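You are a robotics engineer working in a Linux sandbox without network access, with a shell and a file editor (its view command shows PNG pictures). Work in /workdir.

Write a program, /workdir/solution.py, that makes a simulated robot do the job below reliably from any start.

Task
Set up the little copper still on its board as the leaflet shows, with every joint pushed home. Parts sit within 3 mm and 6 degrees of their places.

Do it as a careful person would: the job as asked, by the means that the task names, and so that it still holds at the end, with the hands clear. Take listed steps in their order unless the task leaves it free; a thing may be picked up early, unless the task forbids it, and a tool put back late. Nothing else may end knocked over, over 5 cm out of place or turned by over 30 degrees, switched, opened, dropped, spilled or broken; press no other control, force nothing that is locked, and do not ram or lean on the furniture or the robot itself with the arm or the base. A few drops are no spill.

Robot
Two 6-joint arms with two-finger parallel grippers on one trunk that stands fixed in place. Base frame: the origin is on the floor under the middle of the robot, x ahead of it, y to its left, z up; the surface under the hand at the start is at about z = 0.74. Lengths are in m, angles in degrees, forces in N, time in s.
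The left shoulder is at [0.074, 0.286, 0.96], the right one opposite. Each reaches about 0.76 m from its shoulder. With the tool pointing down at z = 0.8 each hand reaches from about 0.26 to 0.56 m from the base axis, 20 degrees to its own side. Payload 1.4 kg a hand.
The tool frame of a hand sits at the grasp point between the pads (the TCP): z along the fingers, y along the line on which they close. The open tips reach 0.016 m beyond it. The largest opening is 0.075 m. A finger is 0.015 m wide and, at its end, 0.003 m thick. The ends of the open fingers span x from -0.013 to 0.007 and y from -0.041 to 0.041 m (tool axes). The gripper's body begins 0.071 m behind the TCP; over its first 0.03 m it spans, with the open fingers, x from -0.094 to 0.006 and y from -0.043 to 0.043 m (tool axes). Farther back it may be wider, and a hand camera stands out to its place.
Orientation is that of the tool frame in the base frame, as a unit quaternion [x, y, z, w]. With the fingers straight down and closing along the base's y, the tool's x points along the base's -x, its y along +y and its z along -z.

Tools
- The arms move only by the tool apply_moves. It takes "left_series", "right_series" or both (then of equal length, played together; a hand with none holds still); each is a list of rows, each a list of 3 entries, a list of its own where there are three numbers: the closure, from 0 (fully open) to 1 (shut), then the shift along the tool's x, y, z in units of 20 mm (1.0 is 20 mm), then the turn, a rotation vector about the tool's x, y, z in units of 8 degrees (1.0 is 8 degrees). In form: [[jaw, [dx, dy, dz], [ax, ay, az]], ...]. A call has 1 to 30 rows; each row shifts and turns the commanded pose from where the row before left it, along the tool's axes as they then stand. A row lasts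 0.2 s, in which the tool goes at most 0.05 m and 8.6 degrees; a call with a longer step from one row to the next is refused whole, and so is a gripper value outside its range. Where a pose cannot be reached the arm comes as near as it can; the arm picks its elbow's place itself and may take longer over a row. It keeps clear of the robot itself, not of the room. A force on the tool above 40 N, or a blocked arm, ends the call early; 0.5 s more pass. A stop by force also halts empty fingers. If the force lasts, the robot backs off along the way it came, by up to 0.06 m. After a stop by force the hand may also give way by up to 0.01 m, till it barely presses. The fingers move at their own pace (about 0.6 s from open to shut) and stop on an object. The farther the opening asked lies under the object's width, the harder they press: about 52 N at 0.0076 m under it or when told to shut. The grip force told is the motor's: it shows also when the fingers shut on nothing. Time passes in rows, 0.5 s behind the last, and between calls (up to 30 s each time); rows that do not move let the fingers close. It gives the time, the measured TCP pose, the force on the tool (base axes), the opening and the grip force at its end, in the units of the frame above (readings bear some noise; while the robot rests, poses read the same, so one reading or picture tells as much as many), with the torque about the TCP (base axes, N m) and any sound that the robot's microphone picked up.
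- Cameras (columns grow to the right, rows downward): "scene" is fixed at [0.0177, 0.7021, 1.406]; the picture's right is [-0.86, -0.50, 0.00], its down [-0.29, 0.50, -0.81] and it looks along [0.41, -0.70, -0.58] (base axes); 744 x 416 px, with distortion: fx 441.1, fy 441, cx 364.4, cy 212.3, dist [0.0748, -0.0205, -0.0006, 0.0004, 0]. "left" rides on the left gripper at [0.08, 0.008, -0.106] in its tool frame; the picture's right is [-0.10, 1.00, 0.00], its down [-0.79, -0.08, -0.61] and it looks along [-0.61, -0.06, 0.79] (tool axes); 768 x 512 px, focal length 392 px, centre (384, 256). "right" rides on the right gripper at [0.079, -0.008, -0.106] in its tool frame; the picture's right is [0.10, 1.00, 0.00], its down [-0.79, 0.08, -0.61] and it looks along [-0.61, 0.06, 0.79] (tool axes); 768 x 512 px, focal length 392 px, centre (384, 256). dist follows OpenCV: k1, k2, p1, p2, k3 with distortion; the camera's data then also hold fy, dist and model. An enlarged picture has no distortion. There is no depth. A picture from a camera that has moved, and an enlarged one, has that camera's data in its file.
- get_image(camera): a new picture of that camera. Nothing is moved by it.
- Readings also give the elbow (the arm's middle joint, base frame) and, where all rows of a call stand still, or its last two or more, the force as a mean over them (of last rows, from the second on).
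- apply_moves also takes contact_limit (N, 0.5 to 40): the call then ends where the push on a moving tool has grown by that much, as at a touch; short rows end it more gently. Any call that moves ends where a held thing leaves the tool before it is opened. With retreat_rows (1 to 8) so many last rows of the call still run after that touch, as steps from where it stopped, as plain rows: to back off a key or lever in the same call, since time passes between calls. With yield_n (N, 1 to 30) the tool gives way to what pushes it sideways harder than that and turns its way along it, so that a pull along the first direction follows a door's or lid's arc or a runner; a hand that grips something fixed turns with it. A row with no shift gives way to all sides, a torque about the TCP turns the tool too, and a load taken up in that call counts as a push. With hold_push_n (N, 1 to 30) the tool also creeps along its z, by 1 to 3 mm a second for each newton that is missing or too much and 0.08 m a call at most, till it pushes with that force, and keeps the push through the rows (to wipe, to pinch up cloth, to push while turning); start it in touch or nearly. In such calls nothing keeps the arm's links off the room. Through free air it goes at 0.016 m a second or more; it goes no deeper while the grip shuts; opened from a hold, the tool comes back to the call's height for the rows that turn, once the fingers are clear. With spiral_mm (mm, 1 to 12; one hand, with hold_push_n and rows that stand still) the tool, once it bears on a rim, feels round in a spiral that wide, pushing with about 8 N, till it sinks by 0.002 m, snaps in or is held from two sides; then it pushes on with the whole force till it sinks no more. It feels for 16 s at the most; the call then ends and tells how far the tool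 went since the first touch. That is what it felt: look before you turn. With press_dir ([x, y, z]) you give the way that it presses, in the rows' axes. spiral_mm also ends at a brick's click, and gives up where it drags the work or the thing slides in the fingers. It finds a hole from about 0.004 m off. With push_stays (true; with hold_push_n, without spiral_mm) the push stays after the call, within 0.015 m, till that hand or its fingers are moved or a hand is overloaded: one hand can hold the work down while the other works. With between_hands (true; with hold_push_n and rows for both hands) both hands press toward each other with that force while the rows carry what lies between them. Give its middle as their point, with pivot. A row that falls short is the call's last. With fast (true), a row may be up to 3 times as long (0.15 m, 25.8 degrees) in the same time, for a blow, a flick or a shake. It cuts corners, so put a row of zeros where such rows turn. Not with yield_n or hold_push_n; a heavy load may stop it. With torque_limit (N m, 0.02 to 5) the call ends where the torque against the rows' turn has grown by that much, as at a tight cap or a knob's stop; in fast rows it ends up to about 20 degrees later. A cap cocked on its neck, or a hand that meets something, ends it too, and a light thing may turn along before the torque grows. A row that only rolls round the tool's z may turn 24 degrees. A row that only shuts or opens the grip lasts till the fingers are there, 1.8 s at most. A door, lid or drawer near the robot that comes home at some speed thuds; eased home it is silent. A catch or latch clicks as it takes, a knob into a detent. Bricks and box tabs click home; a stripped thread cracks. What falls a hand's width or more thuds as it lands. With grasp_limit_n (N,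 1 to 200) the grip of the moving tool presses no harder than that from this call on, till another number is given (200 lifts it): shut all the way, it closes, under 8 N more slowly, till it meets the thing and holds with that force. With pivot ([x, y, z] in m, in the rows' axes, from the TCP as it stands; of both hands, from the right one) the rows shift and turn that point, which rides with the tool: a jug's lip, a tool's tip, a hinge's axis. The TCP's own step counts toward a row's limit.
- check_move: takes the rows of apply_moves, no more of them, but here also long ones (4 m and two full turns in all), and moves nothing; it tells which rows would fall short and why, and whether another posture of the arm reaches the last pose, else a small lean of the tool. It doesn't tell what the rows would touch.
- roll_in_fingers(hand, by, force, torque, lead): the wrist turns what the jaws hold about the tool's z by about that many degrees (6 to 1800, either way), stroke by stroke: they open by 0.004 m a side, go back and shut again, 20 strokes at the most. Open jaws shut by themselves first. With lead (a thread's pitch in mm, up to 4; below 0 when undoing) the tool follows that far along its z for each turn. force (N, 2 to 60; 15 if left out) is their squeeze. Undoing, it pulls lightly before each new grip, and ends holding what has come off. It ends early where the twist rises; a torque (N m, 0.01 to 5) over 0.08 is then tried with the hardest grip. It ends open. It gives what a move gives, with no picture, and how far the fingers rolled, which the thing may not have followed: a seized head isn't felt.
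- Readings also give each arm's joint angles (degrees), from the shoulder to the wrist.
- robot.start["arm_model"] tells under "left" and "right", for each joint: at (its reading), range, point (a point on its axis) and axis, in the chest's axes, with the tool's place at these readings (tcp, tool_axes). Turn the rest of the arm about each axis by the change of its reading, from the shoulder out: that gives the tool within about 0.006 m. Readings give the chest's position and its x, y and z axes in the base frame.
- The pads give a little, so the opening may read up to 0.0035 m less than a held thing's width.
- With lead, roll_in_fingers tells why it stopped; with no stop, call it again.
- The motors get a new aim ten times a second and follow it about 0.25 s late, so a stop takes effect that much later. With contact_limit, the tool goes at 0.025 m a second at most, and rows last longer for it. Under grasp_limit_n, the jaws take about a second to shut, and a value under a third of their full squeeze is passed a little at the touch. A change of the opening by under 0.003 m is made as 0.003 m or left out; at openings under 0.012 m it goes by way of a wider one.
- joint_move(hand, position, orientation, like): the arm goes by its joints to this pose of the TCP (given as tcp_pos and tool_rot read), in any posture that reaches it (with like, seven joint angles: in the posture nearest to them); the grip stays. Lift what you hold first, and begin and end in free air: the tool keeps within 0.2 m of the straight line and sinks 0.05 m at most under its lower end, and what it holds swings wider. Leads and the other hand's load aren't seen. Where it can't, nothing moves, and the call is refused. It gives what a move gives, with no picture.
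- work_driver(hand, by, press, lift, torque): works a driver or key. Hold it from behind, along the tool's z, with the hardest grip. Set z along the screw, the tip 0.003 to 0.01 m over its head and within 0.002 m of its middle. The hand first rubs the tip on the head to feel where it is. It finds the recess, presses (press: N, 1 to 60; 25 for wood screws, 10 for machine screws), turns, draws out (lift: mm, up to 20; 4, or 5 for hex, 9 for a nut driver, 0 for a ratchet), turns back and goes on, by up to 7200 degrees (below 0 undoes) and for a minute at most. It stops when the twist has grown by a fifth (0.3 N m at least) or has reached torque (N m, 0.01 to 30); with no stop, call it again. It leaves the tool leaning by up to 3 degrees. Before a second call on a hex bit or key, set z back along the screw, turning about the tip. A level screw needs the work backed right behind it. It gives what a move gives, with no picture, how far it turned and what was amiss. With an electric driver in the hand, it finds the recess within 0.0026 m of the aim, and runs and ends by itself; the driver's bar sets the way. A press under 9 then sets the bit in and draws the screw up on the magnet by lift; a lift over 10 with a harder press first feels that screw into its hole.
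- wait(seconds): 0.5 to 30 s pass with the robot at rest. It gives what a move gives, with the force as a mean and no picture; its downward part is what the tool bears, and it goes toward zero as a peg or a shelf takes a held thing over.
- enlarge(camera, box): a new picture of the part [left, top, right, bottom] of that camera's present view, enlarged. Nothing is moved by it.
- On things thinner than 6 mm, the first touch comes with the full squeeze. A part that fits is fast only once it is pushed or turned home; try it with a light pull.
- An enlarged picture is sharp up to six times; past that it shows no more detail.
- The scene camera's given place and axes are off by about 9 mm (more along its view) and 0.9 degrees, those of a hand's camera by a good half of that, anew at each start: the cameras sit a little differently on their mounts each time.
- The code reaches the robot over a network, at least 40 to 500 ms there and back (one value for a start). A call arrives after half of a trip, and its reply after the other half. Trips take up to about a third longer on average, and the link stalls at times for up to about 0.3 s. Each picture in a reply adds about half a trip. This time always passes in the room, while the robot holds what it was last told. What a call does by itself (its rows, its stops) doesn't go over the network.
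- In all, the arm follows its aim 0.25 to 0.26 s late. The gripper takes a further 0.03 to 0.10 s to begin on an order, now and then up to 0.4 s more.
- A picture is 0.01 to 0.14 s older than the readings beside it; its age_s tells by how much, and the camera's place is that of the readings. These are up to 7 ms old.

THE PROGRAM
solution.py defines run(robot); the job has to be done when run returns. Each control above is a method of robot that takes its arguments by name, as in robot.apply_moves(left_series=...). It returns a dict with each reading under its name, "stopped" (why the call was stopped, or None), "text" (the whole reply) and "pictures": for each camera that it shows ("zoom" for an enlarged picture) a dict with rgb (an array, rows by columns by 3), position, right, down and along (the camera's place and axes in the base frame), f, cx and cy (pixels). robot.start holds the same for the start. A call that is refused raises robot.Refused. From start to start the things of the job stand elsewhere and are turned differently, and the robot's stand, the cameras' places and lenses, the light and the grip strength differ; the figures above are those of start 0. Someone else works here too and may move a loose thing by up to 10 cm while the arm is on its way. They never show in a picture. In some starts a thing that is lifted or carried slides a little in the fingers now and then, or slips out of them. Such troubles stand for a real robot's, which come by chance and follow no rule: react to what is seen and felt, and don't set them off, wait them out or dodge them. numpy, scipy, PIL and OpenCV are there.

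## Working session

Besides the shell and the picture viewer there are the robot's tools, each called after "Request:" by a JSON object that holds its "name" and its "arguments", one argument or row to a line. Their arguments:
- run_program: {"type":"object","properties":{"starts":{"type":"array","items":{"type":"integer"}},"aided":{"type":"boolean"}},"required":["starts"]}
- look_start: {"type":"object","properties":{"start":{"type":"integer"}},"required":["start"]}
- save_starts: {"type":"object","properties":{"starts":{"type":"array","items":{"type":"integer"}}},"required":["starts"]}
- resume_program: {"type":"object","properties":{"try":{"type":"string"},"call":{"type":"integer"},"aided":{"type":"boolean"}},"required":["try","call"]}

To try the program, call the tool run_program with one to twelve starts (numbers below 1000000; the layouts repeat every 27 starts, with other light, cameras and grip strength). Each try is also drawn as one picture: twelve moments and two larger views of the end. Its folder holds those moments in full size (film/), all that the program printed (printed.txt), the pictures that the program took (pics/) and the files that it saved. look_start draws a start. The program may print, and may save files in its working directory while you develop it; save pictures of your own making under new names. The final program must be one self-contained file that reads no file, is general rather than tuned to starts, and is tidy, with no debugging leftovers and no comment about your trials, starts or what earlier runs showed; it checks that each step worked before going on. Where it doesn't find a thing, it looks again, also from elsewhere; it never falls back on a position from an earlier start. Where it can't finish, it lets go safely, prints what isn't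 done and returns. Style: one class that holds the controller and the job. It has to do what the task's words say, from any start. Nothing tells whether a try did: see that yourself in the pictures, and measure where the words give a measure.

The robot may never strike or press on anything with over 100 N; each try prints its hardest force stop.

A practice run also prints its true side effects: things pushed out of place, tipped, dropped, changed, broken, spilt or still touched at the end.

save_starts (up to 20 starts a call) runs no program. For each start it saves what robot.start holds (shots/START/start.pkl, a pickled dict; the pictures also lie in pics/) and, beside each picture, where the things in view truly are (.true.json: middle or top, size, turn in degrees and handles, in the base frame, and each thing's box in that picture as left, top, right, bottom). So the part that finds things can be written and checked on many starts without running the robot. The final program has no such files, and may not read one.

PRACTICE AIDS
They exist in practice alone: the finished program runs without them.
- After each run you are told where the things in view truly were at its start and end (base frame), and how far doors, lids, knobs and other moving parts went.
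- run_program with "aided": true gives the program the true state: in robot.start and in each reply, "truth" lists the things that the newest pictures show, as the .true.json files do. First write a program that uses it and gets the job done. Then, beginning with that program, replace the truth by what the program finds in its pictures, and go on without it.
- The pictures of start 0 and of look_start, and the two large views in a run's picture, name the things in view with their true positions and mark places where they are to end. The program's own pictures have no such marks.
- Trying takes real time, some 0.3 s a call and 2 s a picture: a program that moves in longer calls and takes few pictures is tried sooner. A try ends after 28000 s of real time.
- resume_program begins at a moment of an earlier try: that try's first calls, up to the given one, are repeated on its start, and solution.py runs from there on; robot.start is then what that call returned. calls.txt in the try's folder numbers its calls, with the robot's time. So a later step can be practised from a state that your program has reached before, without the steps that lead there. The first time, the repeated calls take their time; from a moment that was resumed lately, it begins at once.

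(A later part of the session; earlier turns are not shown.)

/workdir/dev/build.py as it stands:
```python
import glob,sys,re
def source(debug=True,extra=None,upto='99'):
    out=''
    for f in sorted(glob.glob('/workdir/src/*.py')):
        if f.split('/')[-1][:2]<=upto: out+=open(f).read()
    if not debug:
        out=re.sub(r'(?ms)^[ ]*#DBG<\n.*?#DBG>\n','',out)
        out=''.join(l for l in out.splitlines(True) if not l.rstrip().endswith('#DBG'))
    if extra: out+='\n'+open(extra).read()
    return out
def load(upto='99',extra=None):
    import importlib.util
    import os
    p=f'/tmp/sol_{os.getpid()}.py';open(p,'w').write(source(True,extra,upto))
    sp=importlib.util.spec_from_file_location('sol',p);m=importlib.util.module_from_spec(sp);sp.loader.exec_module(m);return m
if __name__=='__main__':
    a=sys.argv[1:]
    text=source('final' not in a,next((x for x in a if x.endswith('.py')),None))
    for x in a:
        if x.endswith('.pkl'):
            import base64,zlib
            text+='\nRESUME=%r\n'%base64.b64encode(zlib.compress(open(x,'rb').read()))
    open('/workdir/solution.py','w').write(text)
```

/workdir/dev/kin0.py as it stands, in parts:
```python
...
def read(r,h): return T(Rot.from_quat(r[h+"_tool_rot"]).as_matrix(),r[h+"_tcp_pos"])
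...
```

View /tmp/w/look054.jpg

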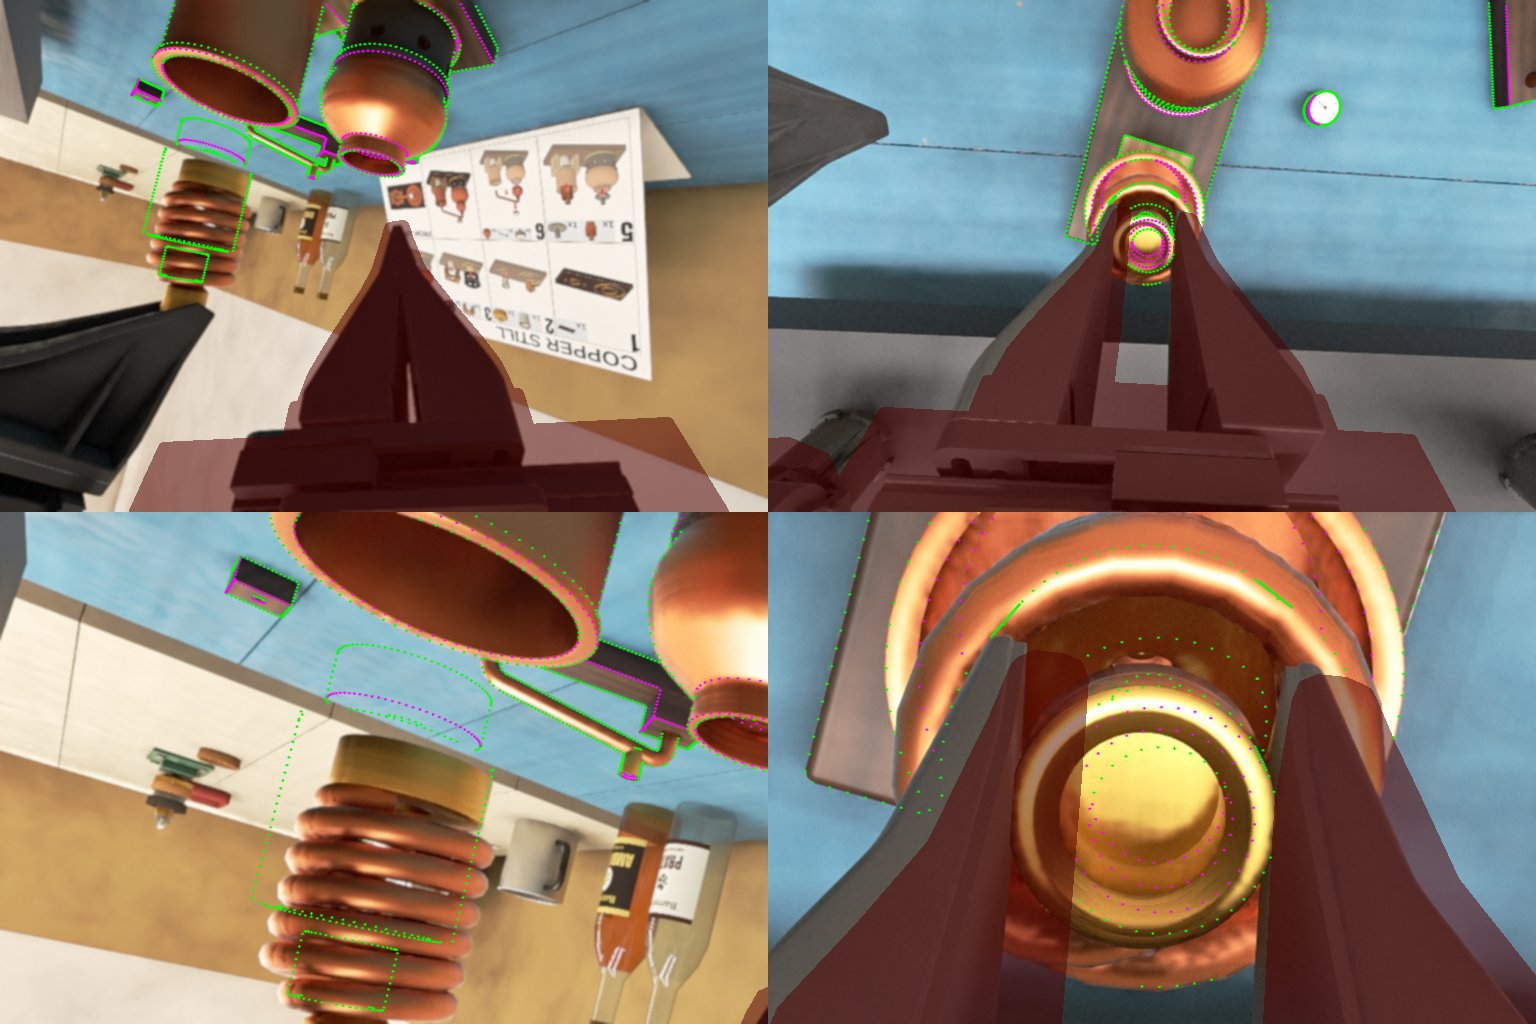

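```bash
cd /workdir; cat > dev/x_latch.py <<'EOF'
_run = run
def run(robot):
    globals()["LATCH"] = int(abs(robot.start["left_tcp_pos"][1]) * 1e4 + 0.5) % 3 == 0
    print("LATCH", LATCH)
    _run(robot)
EOF
python3 - <<'EOF'
import pickle
for s in (0,2,7,8,11,12,16,6,19):
    st=pickle.load(open(f'/workdir/shots/{s}/start.pkl','rb'));print(s,int(abs(st["left_tcp_pos"][1])*1e4+.5)%3==0,end='; ')
EOF
python3 dev/build.py dev/x_latch.py; python3 -c "import ast;ast.parse(open('solution.py').read())"; cp -r src src_015
```

```text
0 False; 2 True; 7 False; 8 True; 11 False; 12 False; 16 False; 6 False; 19 False; 
```

Request:
{"name": "run_program", "arguments": {
  "starts": [2,8,7,12,16,11],
  "aided": true
}}

```text
start 2: the program ran to its end; ended at 1212 s after 839 calls; force stops 0; side effects: yd still neck is still touched; picture: runs/015_start2/film.png
truly, at the start (base frame, m): still board middle [0.429, -0.044, 0.754], turned 26.0 degrees; spirit burner middle [0.192, 0.384, 0.758], turned 124.0 degrees; iron furnace middle [0.251, 0.216, 0.766], turned 37.0 degrees; copper boiler middle [0.418, 0.151, 0.778], turned -85.0 degrees; herb sieve middle [0.413, 0.439, 0.756], turned -144.0 degrees; copper dome middle [0.434, 0.329, 0.77], turned 86.0 degrees; tasting cup middle [0.341, -0.503, 0.761], turned -117.0 degrees; tub stand middle [0.312, -0.233, 0.772], turned -157.0 degrees; cooling tub middle [0.533, -0.266, 0.778], turned -39.0 degrees; copper worm middle [0.201, -0.502, 0.781], turned 132.0 degrees; swan neck middle [0.5, -0.411, 0.782], turned 146.0 degrees; thermometer middle [0.206, -0.407, 0.752], turned -35.0 degrees; thermometer holder middle [0.28, -0.475, 0.749], turned -90.0 degrees; pipe holder middle [0.501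, -0.412, 0.759], turned 146.0 degrees
truly, at the end (base frame, m): still board middle [0.429, -0.044, 0.754], turned 26.0 degrees; spirit burner middle [0.371, -0.072, 0.775], turned -47.0 degrees; iron furnace middle [0.37, -0.072, 0.784], turned -2.0 degrees; copper boiler middle [0.369, -0.072, 0.838], turned -108.0 degrees; copper dome middle [0.37, -0.072, 0.898], turned 31.0 degrees; tasting cup middle [0.489, -0.015, 0.779], turned -57.0 degrees; tub stand middle [0.487, -0.015, 0.79], turned -154.0 degrees; cooling tub middle [0.487, -0.016, 0.852], turned -7.0 degrees; copper worm middle [0.487, -0.016, 0.867], turned -135.0 degrees; swan neck middle [0.426, 0.01, 1.02], turned 47.0 degrees; thermometer middle [0.206, -0.407, 0.752], turned -35.0 degrees; leaflet middle [0.706, 0.002, 0.873], turned -90.0 degrees
LATCH True
Not done: neck, thermometer not in place (no free way for the right hand).
advance the cup is not where it was; advance the burner is not where it was; advance the left arm met something on its way; advance the left hand did not get to its place; advance the left hand did not get to its place; park no free way for the right hand; advance no free way for the left hand; advance no free way for the left hand; park no free way for the right hand; advance no free way for the left hand; park no free way for the right hand; advance no free way for the left hand; park no free way for the right hand; advance no free way for the left hand; park no free way for the right hand; advance no free way for the left hand; park no free way for the right hand; advance no free way for

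start 8: the program ran to its end; ended at 2775 s after 1759 calls; force stops 3, the hardest at 56 N; side effects: yd still tub is still touched; yd still neck is still touched; picture: runs/015_start8/film.png
truly, at the start (base frame, m): still board middle [0.336, 0.055, 0.754], turned 167.0 degrees; spirit burner middle [0.299, 0.493, 0.758], turned -52.0 degrees; iron furnace middle [0.325, 0.289, 0.766], turned -62.0 degrees; copper boiler middle [0.609, 0.305, 0.778], turned -140.0 degrees; herb sieve middle [0.458, 0.413, 0.756], turned -49.0 degrees; copper dome middle [0.536, -0.072, 0.77], turned 170.0 degrees; tasting cup middle [0.367, -0.439, 0.761], turned 99.0 degrees; tub stand middle [0.231, -0.207, 0.772], turned 172.0 degrees; cooling tub middle [0.643, -0.366, 0.778], turned -109.0 degrees; copper worm middle [0.188, -0.391, 0.781], turned -82.0 degrees; swan neck middle [0.462, -0.27, 0.782], turned -161.0 degrees; thermometer middle [0.362, -0.095, 0.752], turned -104.0 degrees; pipe holder middle [0.462, -0.27, 0.759], turned -161.0 degrees; thermometer holder middle [0.28, -0.425, 0.749], turned -90.0 degrees; leaflet middle [0.715, -0.047, 0.873], turned -88.0 degrees; white cachaca bottle middle [0.745, -0.52, 0.877], turned -90.0 degrees
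truly, at the end (base frame, m): still board middle [0.337, 0.055, 0.754], turned 167.0 degrees; iron furnace middle [0.401, 0.04, 0.784], turned -102.0 degrees; copper boiler middle [0.402, 0.04, 0.838], turned 180.0 degrees; copper dome middle [0.401, 0.04, 0.898], turned -173.0 degrees; tasting cup middle [0.275, 0.07, 0.779], turned -173.0 degrees; tub stand middle [0.275, 0.07, 0.79], turned 167.0 degrees; cooling tub middle [0.314, 0.071, 0.861], turned -39.0 degrees; copper worm middle [0.314, 0.07, 0.875], turned -104.0 degrees; swan neck middle [0.463, -0.349, 0.867], turned 162.0 degrees; thermometer middle [0.362, -0.095, 0.752], turned -104.0 degrees; pipe holder middle [0.462, -0.27, 0.759], turned -161.0 degrees; thermometer holder middle [0.28, -0.425, 0.749], turned -90.0 degrees; white cachaca bottle middle [0.745, -0.52, 0.877], turned -90.0 degrees; aged cachaca bottle middle [0.73, -0.61, 0.877], turned -75.0 degrees; leaflet middle [0.715, -0.047, 0.873], turned -88.0 degrees
LATCH True
Not done: dome, neck, thermometer not in place (the dome is not where it was).
advance the burner is not where it was; advance the worm does not go into its place; advance the worm is not where it was; put_down the right hand did not get to its place; advance the worm is nowhere to be seen; advance the worm is nowhere to be seen; advance the worm is nowhere to be seen; advance the worm is nowhere to be seen; advance the worm is nowhere to be seen; advance no free way for the left hand; advance no free way for the left hand; advance the dome is not where it was; put_down no free way for the left hand; put_down the left hand did not get to its place; put_down the left hand did not get to its place; put_down the left hand did not get to its place; put_down the left hand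 d

start 7: the program ran to its end; ended at 1121 s after 806 calls; force stops 0; side effects: none; picture: runs/015_start7/film.png
truly, at the start (base frame, m): still board middle [0.344, -0.04, 0.754], turned -95.0 degrees; spirit burner middle [0.532, -0.018, 0.758], turned -44.0 degrees; iron furnace middle [0.499, -0.156, 0.766], turned 71.0 degrees; copper boiler middle [0.364, 0.19, 0.778], turned -6.0 degrees; herb sieve middle [0.217, 0.4, 0.756], turned -89.0 degrees; copper dome middle [0.554, 0.169, 0.77], turned -17.0 degrees; tasting cup middle [0.34, -0.572, 0.761], turned -62.0 degrees; tub stand middle [0.289, -0.254, 0.772], turned 71.0 degrees; cooling tub middle [0.494, -0.285, 0.778], turned 17.0 degrees; copper worm middle [0.444, -0.461, 0.781], turned -127.0 degrees; swan neck middle [0.291, -0.382, 0.782], turned 170.0 degrees; thermometer middle [0.194, -0.479, 0.752], turned 96.0 degrees; pipe holder middle [0.292, -0.382, 0.759], turned 170.0 degrees; thermometer holder middle [0.28, -0.475, 0.749], turned -90.0 degrees
truly, at the end (base frame, m): still board middle [0.344, -0.04, 0.754], turned -95.0 degrees; spirit burner middle [0.349, 0.024, 0.775], turned -24.0 degrees; iron furnace middle [0.35, 0.025, 0.784], turned 103.0 degrees; copper boiler middle [0.35, 0.024, 0.838], turned -29.0 degrees; copper dome middle [0.35, 0.025, 0.898], turned -48.0 degrees; tasting cup middle [0.338, -0.105, 0.779], turned 17.0 degrees; tub stand middle [0.339, -0.105, 0.79], turned 85.0 degrees; cooling tub middle [0.34, -0.105, 0.852], turned 46.0 degrees; copper worm middle [0.34, -0.105, 0.867], turned -66.0 degrees; swan neck middle [0.345, -0.04, 0.932], turned -95.0 degrees; thermometer middle [0.349, 0.004, 0.968], turned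 89.0 degrees; thermometer holder middle [0.28, -0.475, 0.749], turned -90.0 degrees; pipe holder middle [0.292, -0.382, 0.759], turned 170.0 degrees
LATCH False
Not done: cup not in place.
advance the sieve is not where it was; advance the sieve is not where it was

start 12: the program ran to its end; ended at 608 s after 331 calls; force stops 0; side effects: none; picture: runs/015_start12/film.png
truly, at the start (base frame, m): still board middle [0.518, -0.049, 0.754], turned 1.0 degrees; spirit burner middle [0.74, 0.385, 0.758], turned 133.0 degrees; iron furnace middle [0.31, 0.161, 0.766], turned -163.0 degrees; copper boiler middle [0.565, 0.295, 0.778], turned -63.0 degrees; herb sieve middle [0.437, 0.134, 0.756], turned 174.0 degrees; copper dome middle [0.371, 0.355, 0.77], turned -118.0 degrees; tasting cup middle [0.476, -0.353, 0.761], turned -79.0 degrees; tub stand middle [0.664, -0.237, 0.772], turned 159.0 degrees; cooling tub middle [0.536, 0.09, 0.778], turned -146.0 degrees; copper worm middle [0.305, -0.305, 0.781], turned -102.0 degrees; swan neck middle [0.473, -0.276, 0.782], turned -172.0 degrees; thermometer middle [0.318, -0.02, 0.752], turned 177.0 degrees; thermometer holder middle [0.38, -0.375, 0.749], turned -90.0 degrees; pipe holder middle [0.473, -0.275, 0.759], turned -172.0 degrees
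truly, at the end (base frame, m): still board middle [0.518, -0.049, 0.754], turned 1.0 degrees; spirit burner middle [0.74, 0.385, 0.758], turned 133.0 degrees; iron furnace middle [0.31, 0.161, 0.766], turned -163.0 degrees; copper boiler middle [0.565, 0.295, 0.778], turned -63.0 degrees; herb sieve middle [0.437, 0.134, 0.756], turned 174.0 degrees; copper dome middle [0.371, 0.355, 0.77], turned -118.0 degrees; tasting cup middle [0.583, -0.048, 0.779], turned -46.0 degrees; tub stand middle [0.664, -0.237, 0.772], turned 159.0 degrees; cooling tub middle [0.536, 0.09, 0.778], turned -146.0 degrees; copper worm middle [0.305, -0.305, 0.781], turned -102.0 degrees; swan neck middle [0.473, -0.276, 0.782], turned -172.0 degrees; thermometer middle [0.318, -0.02, 0.752], turned 177.0 degrees; thermometer holder middle [0.38, -0.375, 0.749], turned -90.0 degrees
LATCH False
Not done: burner, stand, furnace, tub, boiler, worm, sieve, dome, neck, thermometer not in place (no grasp takes the burner to its place).
advance no grasp takes the burner to its place; advance no grasp takes the burner to its place; advance no grasp takes the burner to its place; advance the burner is not where it was; advance no grasp takes the burner to its place; advance no grasp takes the burner to its place; advance no grasp takes the burner to its place; advance no grasp takes the burner to its place; build no grasp takes the burner to its place

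start 16: the program ran to its end; ended at 4360 s after 1517 calls; force stops 0; side effects: yd still stand on the floor; picture: runs/015_start16/film.png
truly, at the start (base frame, m): still board middle [0.475, -0.034, 0.754], turned -8.0 degrees; spirit burner middle [0.413, 0.186, 0.758], turned -138.0 degrees; iron furnace middle [0.394, 0.382, 0.766], turned 166.0 degrees; copper boiler middle [0.563, 0.319, 0.778], turned -126.0 degrees; herb sieve middle [0.543, 0.467, 0.756], turned -116.0 degrees; copper dome middle [0.564, 0.121, 0.77], turned -43.0 degrees; tasting cup middle [0.33, -0.308, 0.761], turned 168.0 degrees; tub stand middle [0.684, 0.006, 0.772], turned -79.0 degrees; cooling tub middle [0.515, -0.476, 0.778], turned 95.0 degrees; copper worm middle [0.363, -0.198, 0.781], turned -37.0 degrees; swan neck middle [0.636, -0.294, 0.782], turned 146.0 degrees; thermometer middle [0.505, -0.344, 0.752], turned -133.0 degrees; thermometer holder middle [0.43, -0.425, 0.749], turned -90.0 degrees; pipe holder middle [0.637, -0.295, 0.759], turned 146.0 degrees
truly, at the end (base frame, m): still board middle [0.475, -0.034, 0.754], turned -8.0 degrees; spirit burner middle [0.413, 0.186, 0.758], turned -138.0 degrees; iron furnace middle [0.394, 0.382, 0.766], turned 166.0 degrees; copper boiler middle [0.563, 0.319, 0.778], turned -126.0 degrees; herb sieve middle [0.543, 0.467, 0.756], turned -116.0 degrees; copper dome middle [0.564, 0.121, 0.77], turned -43.0 degrees; tasting cup middle [0.33, -0.307, 0.761], turned 168.0 degrees; cooling tub middle [0.515, -0.476, 0.778], turned 95.0 degrees; copper worm middle [0.363, -0.198, 0.781], turned -37.0 degrees; swan neck middle [0.636, -0.294, 0.782], turned 146.0 degrees; thermometer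 middle [0.505, -0.344, 0.752], turned -133.0 degrees; thermometer holder middle [0.43, -0.425, 0.749], turned -90.0 degrees
LATCH False
Not done: cup, burner, stand, furnace, tub, boiler, worm, sieve, dome, neck, thermometer not in place (the stand is nowhere to be seen).
advance the stand slipped out of the right hand; advance the stand is nowhere to be seen; advance the right arm met something on its way; advance the stand is nowhere to be seen; advance the stand is nowhere to be seen; advance the stand is nowhere to be seen; advance the stand is nowhere to be seen; advance the stand is nowhere to be seen; advance the stand is nowhere to be seen; advance the stand is nowhere to be seen; advance the stand is nowhere to be seen; advance the stand is nowhere to be seen; build the stand is nowhere to be seen

start 11: the program ran to its end; ended at 1017 s after 647 calls; force stops 0; side effects: none; picture: runs/015_start11/film.png
truly, at the start (base frame, m): still board middle [0.361, -0.036, 0.754], turned 83.0 degrees; spirit burner middle [0.379, 0.149, 0.758], turned -17.0 degrees; iron furnace middle [0.455, 0.377, 0.766], turned -164.0 degrees; copper boiler middle [0.569, 0.137, 0.778], turned -93.0 degrees; herb sieve middle [0.519, 0.251, 0.756], turned 22.0 degrees; copper dome middle [0.534, -0.116, 0.77], turned 38.0 degrees; tasting cup middle [0.532, -0.529, 0.761], turned 60.0 degrees; tub stand middle [0.278, -0.251, 0.772], turned -17.0 degrees; cooling tub middle [0.505, -0.236, 0.778], turned 164.0 degrees; copper worm middle [0.613, -0.571, 0.781], turned -44.0 degrees; swan neck middle [0.495, -0.405, 0.782], turned -169.0 degrees; thermometer middle [0.265, -0.333, 0.752], turned 25.0 degrees; pipe holder middle [0.495, -0.405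, 0.759], turned -169.0 degrees; thermometer holder middle [0.33, -0.525, 0.749], turned -90.0 degrees; leaflet middle [0.728, -0.181, 0.873], turned -95.0 degrees
truly, at the end (base frame, m): still board middle [0.361, -0.036, 0.754], turned 83.0 degrees; iron furnace middle [0.353, -0.101, 0.784], turned 133.0 degrees; copper boiler middle [0.354, -0.102, 0.838], turned -125.0 degrees; copper dome middle [0.355, -0.102, 0.898], turned 49.0 degrees; tub stand middle [0.369, 0.028, 0.79], turned 83.0 degrees; cooling tub middle [0.369, 0.029, 0.852], turned -158.0 degrees; copper worm middle [0.37, 0.029, 0.867], turned 28.0 degrees; swan neck middle [0.395, -0.291, 0.747], turned 143.0 degrees; thermometer middle [0.265, -0.333, 0.752], turned 25.0 degrees; thermometer holder middle [0.33, -0.525, 0.749], turned -90.0 degrees
LATCH False
Not done: neck, thermometer not in place (no free way for the left hand).
advance the fingers met something on their way to the cup; advance no free way for the left hand; advance no free way for the left hand; advance no free way for the left hand; advance no free way for the left hand; advance no free way for the left hand; advance no free way for the left hand; advance no free way for the left hand; advance no free way for the left hand; advance no free way for the left hand; advance no free way for the left hand; advance no free way for the left hand; advance no free way for the left hand; advance no free way for the left hand; advance no free way for the left hand; advance no free way for the left hand; advance no free way for the left hand; build no free way
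```

```bash
cd /workdir; grep -E "LATCH|call apply|call wait|=====" runs/015_start2/log.txt | sed -E 's/TRUE\([0-9]+\) //g; s/ est \[[^]]*\] lean [0-9.]+//g; s/ yaw [-0-9.]+//g' | grep -v "LATCH pull [01]" | cut -c1-200 | head -100
```

```text
[50 91s] ===== cup (resume at call 50)
[140 237s] LATCH before pull 0 [ 5.4  3.1 -0.5] cup rel [67.08  0.66] z [23. 66.] tilt 2 board rel [0. 0.] z [ 0. 28.] tilt 0
[143 240s] LATCH pull 2 [ 0.07  0.22 -1.51] [ 0.4 -1.   3.5]
[144 240s] LATCH after pull 0 [ 0.07  0.22 -1.51] cup rel [67.54 -0.68] z [27. 70.] tilt 2 board rel [0. 0.] z [ 0. 28.] tilt 0
[145 242s]    call apply_moves {'contact_limit': 8} stopped: stopped in row 6 (right hand): the force on the tool changed by as much as was asked; the commanded pose now l | 
[146 243s]    call apply_moves {'contact_limit': 8} stopped: stopped in row 3 (right hand): the force on the tool changed by as much as was asked; the commanded pose now l | 
[151 249s] LATCH before pull 16 [-1.2 -0.2 -2. ] cup rel [65.3 -0.7] z [20. 62.] tilt 1 board rel [0. 0.] z [ 0. 28.] tilt 0
[154 252s] LATCH pull 2 [ 2.97  2.21 -1.14] [ 1.2 -0.6  7.7]
[155 252s] LATCH after pull 16 [ 2.97  2.21 -1.14] cup rel [66.64 -0.24] z [27. 70.] tilt 1 board rel [0. 0.] z [ 0. 28.] tilt 0
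[156 254s]    call apply_moves {'contact_limit': 8} stopped: stopped in row 6 (right hand): the force on the tool changed by as much as was asked; the commanded pose now l | 
[170 264s] ===== burner (resume at call 170)
[178 294s]    call apply_moves {} stopped: stopped in row 8 (left hand): the held thing left the tool; the commanded pose is now the measured one | heard: thud
[246 395s] LATCH before pull 0 [-1.1  2.1 -0.9] burner rel [-64.84  -0.64] z [19. 54.] tilt 0 board rel [0. 0.] z [ 0. 28.] tilt 0
[249 399s] LATCH pull 2 [ 2.77 -4.27 -1.85] [ 0.4 -0.9  7.2]
[250 399s] LATCH after pull 0 [ 2.77 -4.27 -1.85] burner rel [-65.28  -1.54] z [26. 61.] tilt 0 board rel [0. 0.] z [ 0. 28.] tilt 0
[251 400s]    call apply_moves {'contact_limit': 8} stopped: stopped in row 5 (left hand): the force on the tool changed by as much as was asked; the commanded pose now li | 
[256 405s] LATCH before pull 16 [ 4.9 -5.8  0.4] burner rel [-64.4    0.26] z [18. 53.] tilt 0 board rel [0. 0.] z [ 0. 28.] tilt 0
[259 409s] LATCH pull 2 [-0.02 -0.45 -1.41] [ 0.8 -0.1  5.3]
[260 409s] LATCH after pull 16 [-0.02 -0.45 -1.41] burner rel [-64.84  -0.64] z [23. 59.] tilt 1 board rel [0. 0.] z [ 0. 28.] tilt 0
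[274 418s] ===== stand (resume at call 274)
[315 480s] LATCH before pull 0 [-2.8 -2.3 -0.9] stand rel [65.74  0.2 ] z [21. 85.] tilt 0 board rel [0. 0.] z [ 0. 28.] tilt 0
[318 484s] LATCH pull 2 [-1.6  -1.38 -1.31] [0.7 0.2 6. ]
[319 484s] LATCH after pull 0 [-1.6  -1.38 -1.31] stand rel [65.74  0.2 ] z [26. 91.] tilt 0 board rel [0. 0.] z [ 0. 28.] tilt 0
[324 490s] LATCH before pull 16 [-2.7 -2.1  0.9] stand rel [65.74  0.2 ] z [19. 83.] tilt 0 board rel [0. 0.] z [ 0. 28.] tilt 0
[327 493s] LATCH pull 2 [-1.11 -1.2  -1.96] [0.4 0.  5.1]
[328 493s] LATCH after pull 16 [-1.11 -1.2  -1.96] stand rel [65.74  0.2 ] z [23. 88.] tilt 1 board rel [0. 0.] z [ 0. 28.] tilt 0
[342 503s] ===== furnace (resume at call 342)
[386 568s] LATCH before pull 0 [ 0.8  1.3 -3.1] furnace rel [-66.2    1.14] z [18. 71.] tilt 0 board rel [0. 0.] z [ 0. 28.] tilt 0
[389 572s] LATCH pull 2 [ 0.29  0.01 -4.26] [-0.7 -1.   6.3]
[390 572s] LATCH after pull 0 [ 0.29  0.01 -4.26] furnace rel [-66.2    1.14] z [24. 77.] tilt 0 board rel [0. 0.] z [ 0. 28.] tilt 0
[395 578s] LATCH before pull 16 [-0.5 -0.2  0.9] furnace rel [-65.3   0.7] z [18. 71.] tilt 1 board rel [0. 0.] z [ 0. 28.] tilt 0
[398 581s] LATCH pull 2 [ 0.    0.1  -4.38] [-0.3 -0.3  5.3]
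[399 581s] LATCH after pull 16 [ 0.    0.1  -4.38] furnace rel [-66.2    1.14] z [22. 76.] tilt 1 board rel [0. 0.] z [ 0. 28.] tilt 0
[413 591s] ===== tub (resume at call 413)
[459 656s]    call apply_moves {'contact_limit': 8} stopped: stopped in row 7 (right hand): the force on the tool changed by as much as was asked; the commanded pose now l | 
[463 660s] LATCH before pull 0 [-1.3 -0.6 -1.4] tub rel [64.84  0.64] z [ 74. 151.] tilt 0 stand rel [64.84  0.64] z [18. 82.] tilt 0
[466 664s] LATCH pull 2 [-2.86 -1.71 -3.04] [-0.1 -0.6  6.9]
[467 664s] LATCH after pull 0 [-2.86 -1.71 -3.04] tub rel [64.84  0.64] z [ 80. 158.] tilt 0 stand rel [64.84  0.64] z [18. 82.] tilt 0
[472 669s] LATCH before pull 16 [-1.5 -1.  -1.7] tub rel [64.4  -0.26] z [ 74. 151.] tilt 0 stand rel [64.84  0.64] z [18. 82.] tilt 0
[475 673s] LATCH pull 2 [-2.37 -1.6  -2.97] [-0.3  0.1  6.9]
[476 673s] LATCH after pull 16 [-2.37 -1.6  -2.97] tub rel [63.51  0.18] z [ 80. 158.] tilt 0 stand rel [64.84  0.64] z [18. 82.] tilt 0
[490 682s] ===== boiler (resume at call 490)
[529 741s]    call apply_moves {'contact_limit': 8} stopped: stopped in row 8 (left hand): the force on the tool changed by as much as was asked; the commanded pose now li | 
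[533 744s] LATCH before pull 0 [-1.5  2.6 -2.4] boiler rel [-65.76   2.03] z [ 60. 136.] tilt 0 furnace rel [-65.3   0.7] z [18. 70.] tilt 0
[536 748s] LATCH pull 2 [-2.92  4.   -3.83] [0.1 0.1 5.8]
[537 748s] LATCH after pull 0 [-2.92  4.   -3.83] boiler rel [-65.76   2.03] z [ 65. 142.] tilt 0 furnace rel [-65.3   0.7] z [18. 70.] tilt 0
[542 754s] LATCH before pull 16 [-3.9  3.7 -2.8] boiler rel [-65.76   2.03] z [ 60. 137.] tilt 0 furnace rel [-65.3   0.7] z [18. 70.] tilt 0
[545 757s] LATCH pull 2 [-1.35  1.1  -3.76] [-0.6 -0.4  5.7]
[546 757s] LATCH after pull 16 [-1.35  1.1  -3.76] boiler rel [-65.76   2.03] z [ 65. 142.] tilt 0 furnace rel [-65.3   0.7] z [18. 70.] tilt 0
[547 759s]    call apply_moves {'contact_limit': 8} stopped: stopped in row 6 (left hand): the force on the tool changed by as much as was asked; the commanded pose now li | 
[560 768s] ===== worm (resume at call 560)
[602 838s] LATCH before pull 0 [-3.3 -1.5 -1.9] worm rel [64.4  -0.26] z [ 87. 169.] tilt 0 tub rel [63.51  0.18] z [ 74. 151.] tilt 0
[605 842s] LATCH pull 2 [-2.22 -1.55 -2.49] [-0.8  0.6  4.9]
[606 842s] LATCH after pull 0 [-2.22 -1.55 -2.49] worm rel [64.4  -0.26] z [ 91. 174.] tilt 0 tub rel [63.51  0.18] z [ 74. 151.] tilt 0
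[607 844s]    call apply_moves {'contact_limit': 8} stopped: stopped in row 6 (right hand): the force on the tool changed by as much as was asked; the commanded pose now l | 
[611 847s] LATCH before pull 16 [ 0.  -0.2  2.9] worm rel [64.4  -0.26] z [ 86. 168.] tilt 0 tub rel [64.4  -0.26] z [ 74. 151.] tilt 0
[614 851s] LATCH pull 2 [-0.89 -0.75 -2.54] [0.6 0.3 5.1]
[615 851s] LATCH after pull 16 [-0.89 -0.75 -2.54] worm rel [64.4  -0.26] z [ 90. 173.] tilt 1 tub rel [64.4  -0.26] z [ 74. 151.] tilt 0
[629 861s] ===== sieve (resume at call 629)
[677 934s]    call apply_moves {'contact_limit': 8} stopped: stopped in row 10 (left hand): the force on the tool changed by as much as was asked; the commanded pose now l | 
[681 937s] LATCH before pull 0 [ 2.2 -1.9  1.2] sieve rel [-66.2    1.14] z [121. 153.] tilt 0 boiler rel [-65.76   2.03] z [ 60. 136.] tilt 0
[684 941s] LATCH pull 2 [-1.12  1.48 -1.4 ] [-0.5  0.1  6.4]
[685 941s] LATCH after pull 0 [-1.12  1.48 -1.4 ] sieve rel [-67.1    1.57] z [127. 159.] tilt 0 boiler rel [-65.76   2.03] z [ 60. 136.] tilt 0
[686 943s]    call apply_moves {'contact_limit': 8} stopped: stopped in row 6 (left hand): the force on the tool changed by as much as was asked; the commanded pose now li | 
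[690 947s] LATCH before pull 16 [-3.1  3.9 -0.3] sieve rel [-66.64   0.24] z [123. 155.] tilt 1 boiler rel [-65.76   2.03] z [ 60. 136.] tilt 0
[693 950s] LATCH pull 2 [-2.6   3.62 -1.05] [ 0.5 -0.1  6.9]
[694 950s] LATCH after pull 16 [-2.6   3.62 -1.05] sieve rel [-66.64   0.24] z [129. 162.] tilt 1 boiler rel [-65.76   2.03] z [ 60. 136.] tilt 0
[708 960s] ===== dome (resume at call 708)
[752 1026s] LATCH before pull 0 [-0.5  2.6 -1.2] dome rel [-65.3   0.7] z [129. 190.] tilt 0 boiler rel [-66.2    1.14] z [ 60. 136.] tilt 0
[755 1030s] LATCH pull 2 [-1.13  0.91 -1.84] [-0.1 -0.4  6.5]
[756 1030s] LATCH after pull 0 [-1.13  0.91 -1.84] dome rel [-65.74  -0.2 ] z [135. 196.] tilt 0 boiler rel [-66.2    1.14] z [ 60. 136.] tilt 0
[761 1035s] LATCH before pull 16 [ 0.1 -1.2  1.7] dome rel [-65.74  -0.2 ] z [128. 189.] tilt 0 boiler rel [-66.2    1.14] z [ 60. 136.] tilt 0
[764 1039s] LATCH pull 2 [-2.43  2.56 -1.85] [ 0.2 -0.1  6.9]
[765 1039s] LATCH after pull 16 [-2.43  2.56 -1.85] dome rel [-65.74  -0.2 ] z [135. 196.] tilt 0 boiler rel [-66.2    1.14] z [ 60. 136.] tilt 0
[779 1048s] ===== neck (resume at call 779)
[812 1134s]    call apply_moves {} stopped:  | left hand out of reach, approached as far as the arm can: row 30 (row 30: the arm would meet the other arm; short by 0.012 m and 5.0 degrees)
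[813 1135s]    call apply_moves {} stopped:  | left hand out of reach, approached as far as the arm can: row 1 (row 1: the arm would meet the other arm; short by 0.015 m and 7.0 degrees)
[814 1136s]    call apply_moves {} stopped:  | left hand out of reach, approached as far as the arm can: row 4 (row 4: the arm would meet the other arm; short by 0.005 m and 3.0 degrees)
[815 1138s]    call apply_moves {} stopped:  | left hand out of reach, approached as far as the arm can: row 2 (row 2: the arm would meet the other arm; short by 0.005 m and 3.0 degrees)
[816 1138s]    call apply_moves {} stopped:  | left hand out of reach, approached as far as the arm can: row 2 (row 2: the arm would meet the other arm; short by 0.004 m and 3.0 degrees)
[817 1140s]    call apply_moves {} stopped:  | right hand out of reach, approached as far as the arm can: row 3 (row 3: the arm would meet the other arm; short by 0.005 m and 0.0 degrees)
[819 1144s]    call apply_moves {} stopped:  | left hand out of reach, approached as far as the arm can: row 4 (row 4: the arm would meet the other arm; short by 0.012 m and 5.0 degrees)
[820 1144s]    call apply_moves {} stopped:  | left hand out of reach, approached as far as the arm can: row 2 (row 2: the arm would meet the other arm; short by 0.006 m and 3.0 degrees)
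[821 1146s]    call apply_moves {} stopped:  | left hand out of reach, approached as far as the arm can: row 2 (row 2: the arm would meet the other arm; short by 0.006 m and 3.0 degrees)
[822 1146s]    call apply_moves {} stopped:  | left hand out of reach, approached as far as the arm can: row 2 (row 2: the arm would meet the other arm; short by 0.007 m and 3.0 degrees)
[823 1148s]    call apply_moves {} stopped:  | right hand out of reach, approached as far as the arm can: row 7 (row 7: the arm would meet the other arm; short by 0.007 m and 0.0 degrees)
[824 1151s]    call apply_moves {} stopped:  | left hand out of reach, approached as far as the arm can: row 3 (row 3: joint 4 at its end (1 is at the shoulder); short by 0.008 m and 0.0 degrees)
[826 1155s]    call apply_moves {} stopped:  | left hand out of reach, approached as far as the arm can: row 2 (row 2: joint 4 at its end (1 is at the shoulder); short by 0.006 m and 0.0 degrees)
[828 1159s]    call apply_moves {} stopped:  | left hand out of reach, approached as far as the arm can: row 1 (row 1: the arm would meet the other arm; short by 0.003 m and 0.0 degrees)
[829 1167s]    call apply_moves {} stopped:  | left hand out of reach, approached as far as the arm can: row 1 (row 1: the arm would meet the other arm; short by 0.004 m and 0.0 degrees)
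[830 1174s]    call apply_moves {} stopped:  | left hand out of reach, approached as far as the arm can: row 2 (row 2: the arm would meet the other arm; short by 0.006 m and 0.0 degrees)
[831 1180s]    call apply_moves {} stopped:  | left hand out of reach, approached as far as the arm can: row 2 (row 2: the arm would meet the other arm; short by 0.007 m and 0.0 degrees)
[832 1184s]    call apply_moves {} stopped:  | left hand out of reach, approached as far as the arm can: row 2 (row 2: the arm would meet the other arm; short by 0.006 m and 0.0 degrees)
[833 1187s]    call apply_moves {} stopped:  | left hand out of reach, approached as far as the arm can: row 1 (row 1: the arm would meet the other arm; short by 0.004 m and 0.0 degrees)
[834 1194s]    call apply_moves {} stopped:  | left hand out of reach, approached as far as the arm can: row 1 (row 1: the arm would meet the other arm; short by 0.004 m and 0.0 degrees)
[835 1196s]    call apply_moves {} stopped:  | left hand out of reach, approached as far as the arm can: row 1 (row 1: the arm would meet the other arm; short by 0.004 m and 0.0 degrees)
[836 1199s]    call apply_moves {} stopped:  | left hand out of reach, approached as far as the arm can: row 1 (row 1: the arm would meet the other arm; short by 0.004 m and 0.0 degrees)
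[837 1203s]    call apply_moves {} stopped:  | left hand out of reach, approached as far as the arm can: row 2 (row 2: the arm would meet the other arm; short by 0.007 m and 0.0 degrees)
[838 1206s]    call apply_moves {} stopped:  | left hand out of reach, approached as far as the arm can: row 2 (row 2: the arm would meet the other arm; short by 0.006 m and 0.0 degrees)
[839 1212s]    call apply_moves {} stopped:  | left hand out of reach, approached as far as the arm can: row 1 (row 1: the arm would meet the other arm; short by 0.003 m and 0.0 degrees)
```

```bash
cd /workdir; ls; wc -l src/*.py; ls dev; ls runs | tail -30
```

```text
dev
old
pics
runs
shots
solution.py
src
src_014
src_015
src_bak1
src_bak2
start0
    21 src/10_head.py
    84 src/20_shapes.py
   279 src/30_geom.py
   290 src/40_vision.py
   244 src/50_arm.py
   135 src/60_parts.py
   171 src/70_find.py
   320 src/80_class.py
   240 src/82_survey.py
   205 src/83_plan.py
   275 src/84_handle.py
   111 src/86_job.py
   147 src/95_debug.py
  2522 total
T0.pkl
T1.pkl
T11.pkl
T12.pkl
T13.pkl
T15.pkl
T16.pkl
T17.pkl
T19.pkl
T2.pkl
T3.pkl
T4.pkl
T6.pkl
T7.pkl
T8.pkl
T9.pkl
build.py
collect.py
common.py
dump_looks.py
ed.py
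grab.py
hough.py
kin0.py
l.sh
ortho.py
plot_layouts.py
poses15.pkl
poses5.pkl
poses9.pkl
r1.py
r2.py
r_finger.py
r_show.py
r_survey.py
refine.py
shares.py
sheet.py
show_hand.py
show_parts.py
surveys.py
t.py
t2.py
t_arm.py
t_cover.py
t_finger.py
t_gp.py
t_hand.py
t_ho.py
t_ho2.py
t_mount.py
t_neck.py
t_plan.py
t_poses.py
t_reach.py
t_rest.py
t_scene.py
t_show.py
t_st.py
t_st2.py
t_why.py
truth.py
x_latch.py
009_start9
010_start9
011_start9
012_start0
012_start15
012_start7
013_start1
013_start11
013_start12
013_start13
013_start16
013_start17
013_start19
013_start2
013_start3
013_start4
013_start6
013_start8
014_start0
014_start12
014_start17
014_start2
014_start7
014_start8
015_start11
015_start12
015_start16
015_start2
015_start7
015_start8
```

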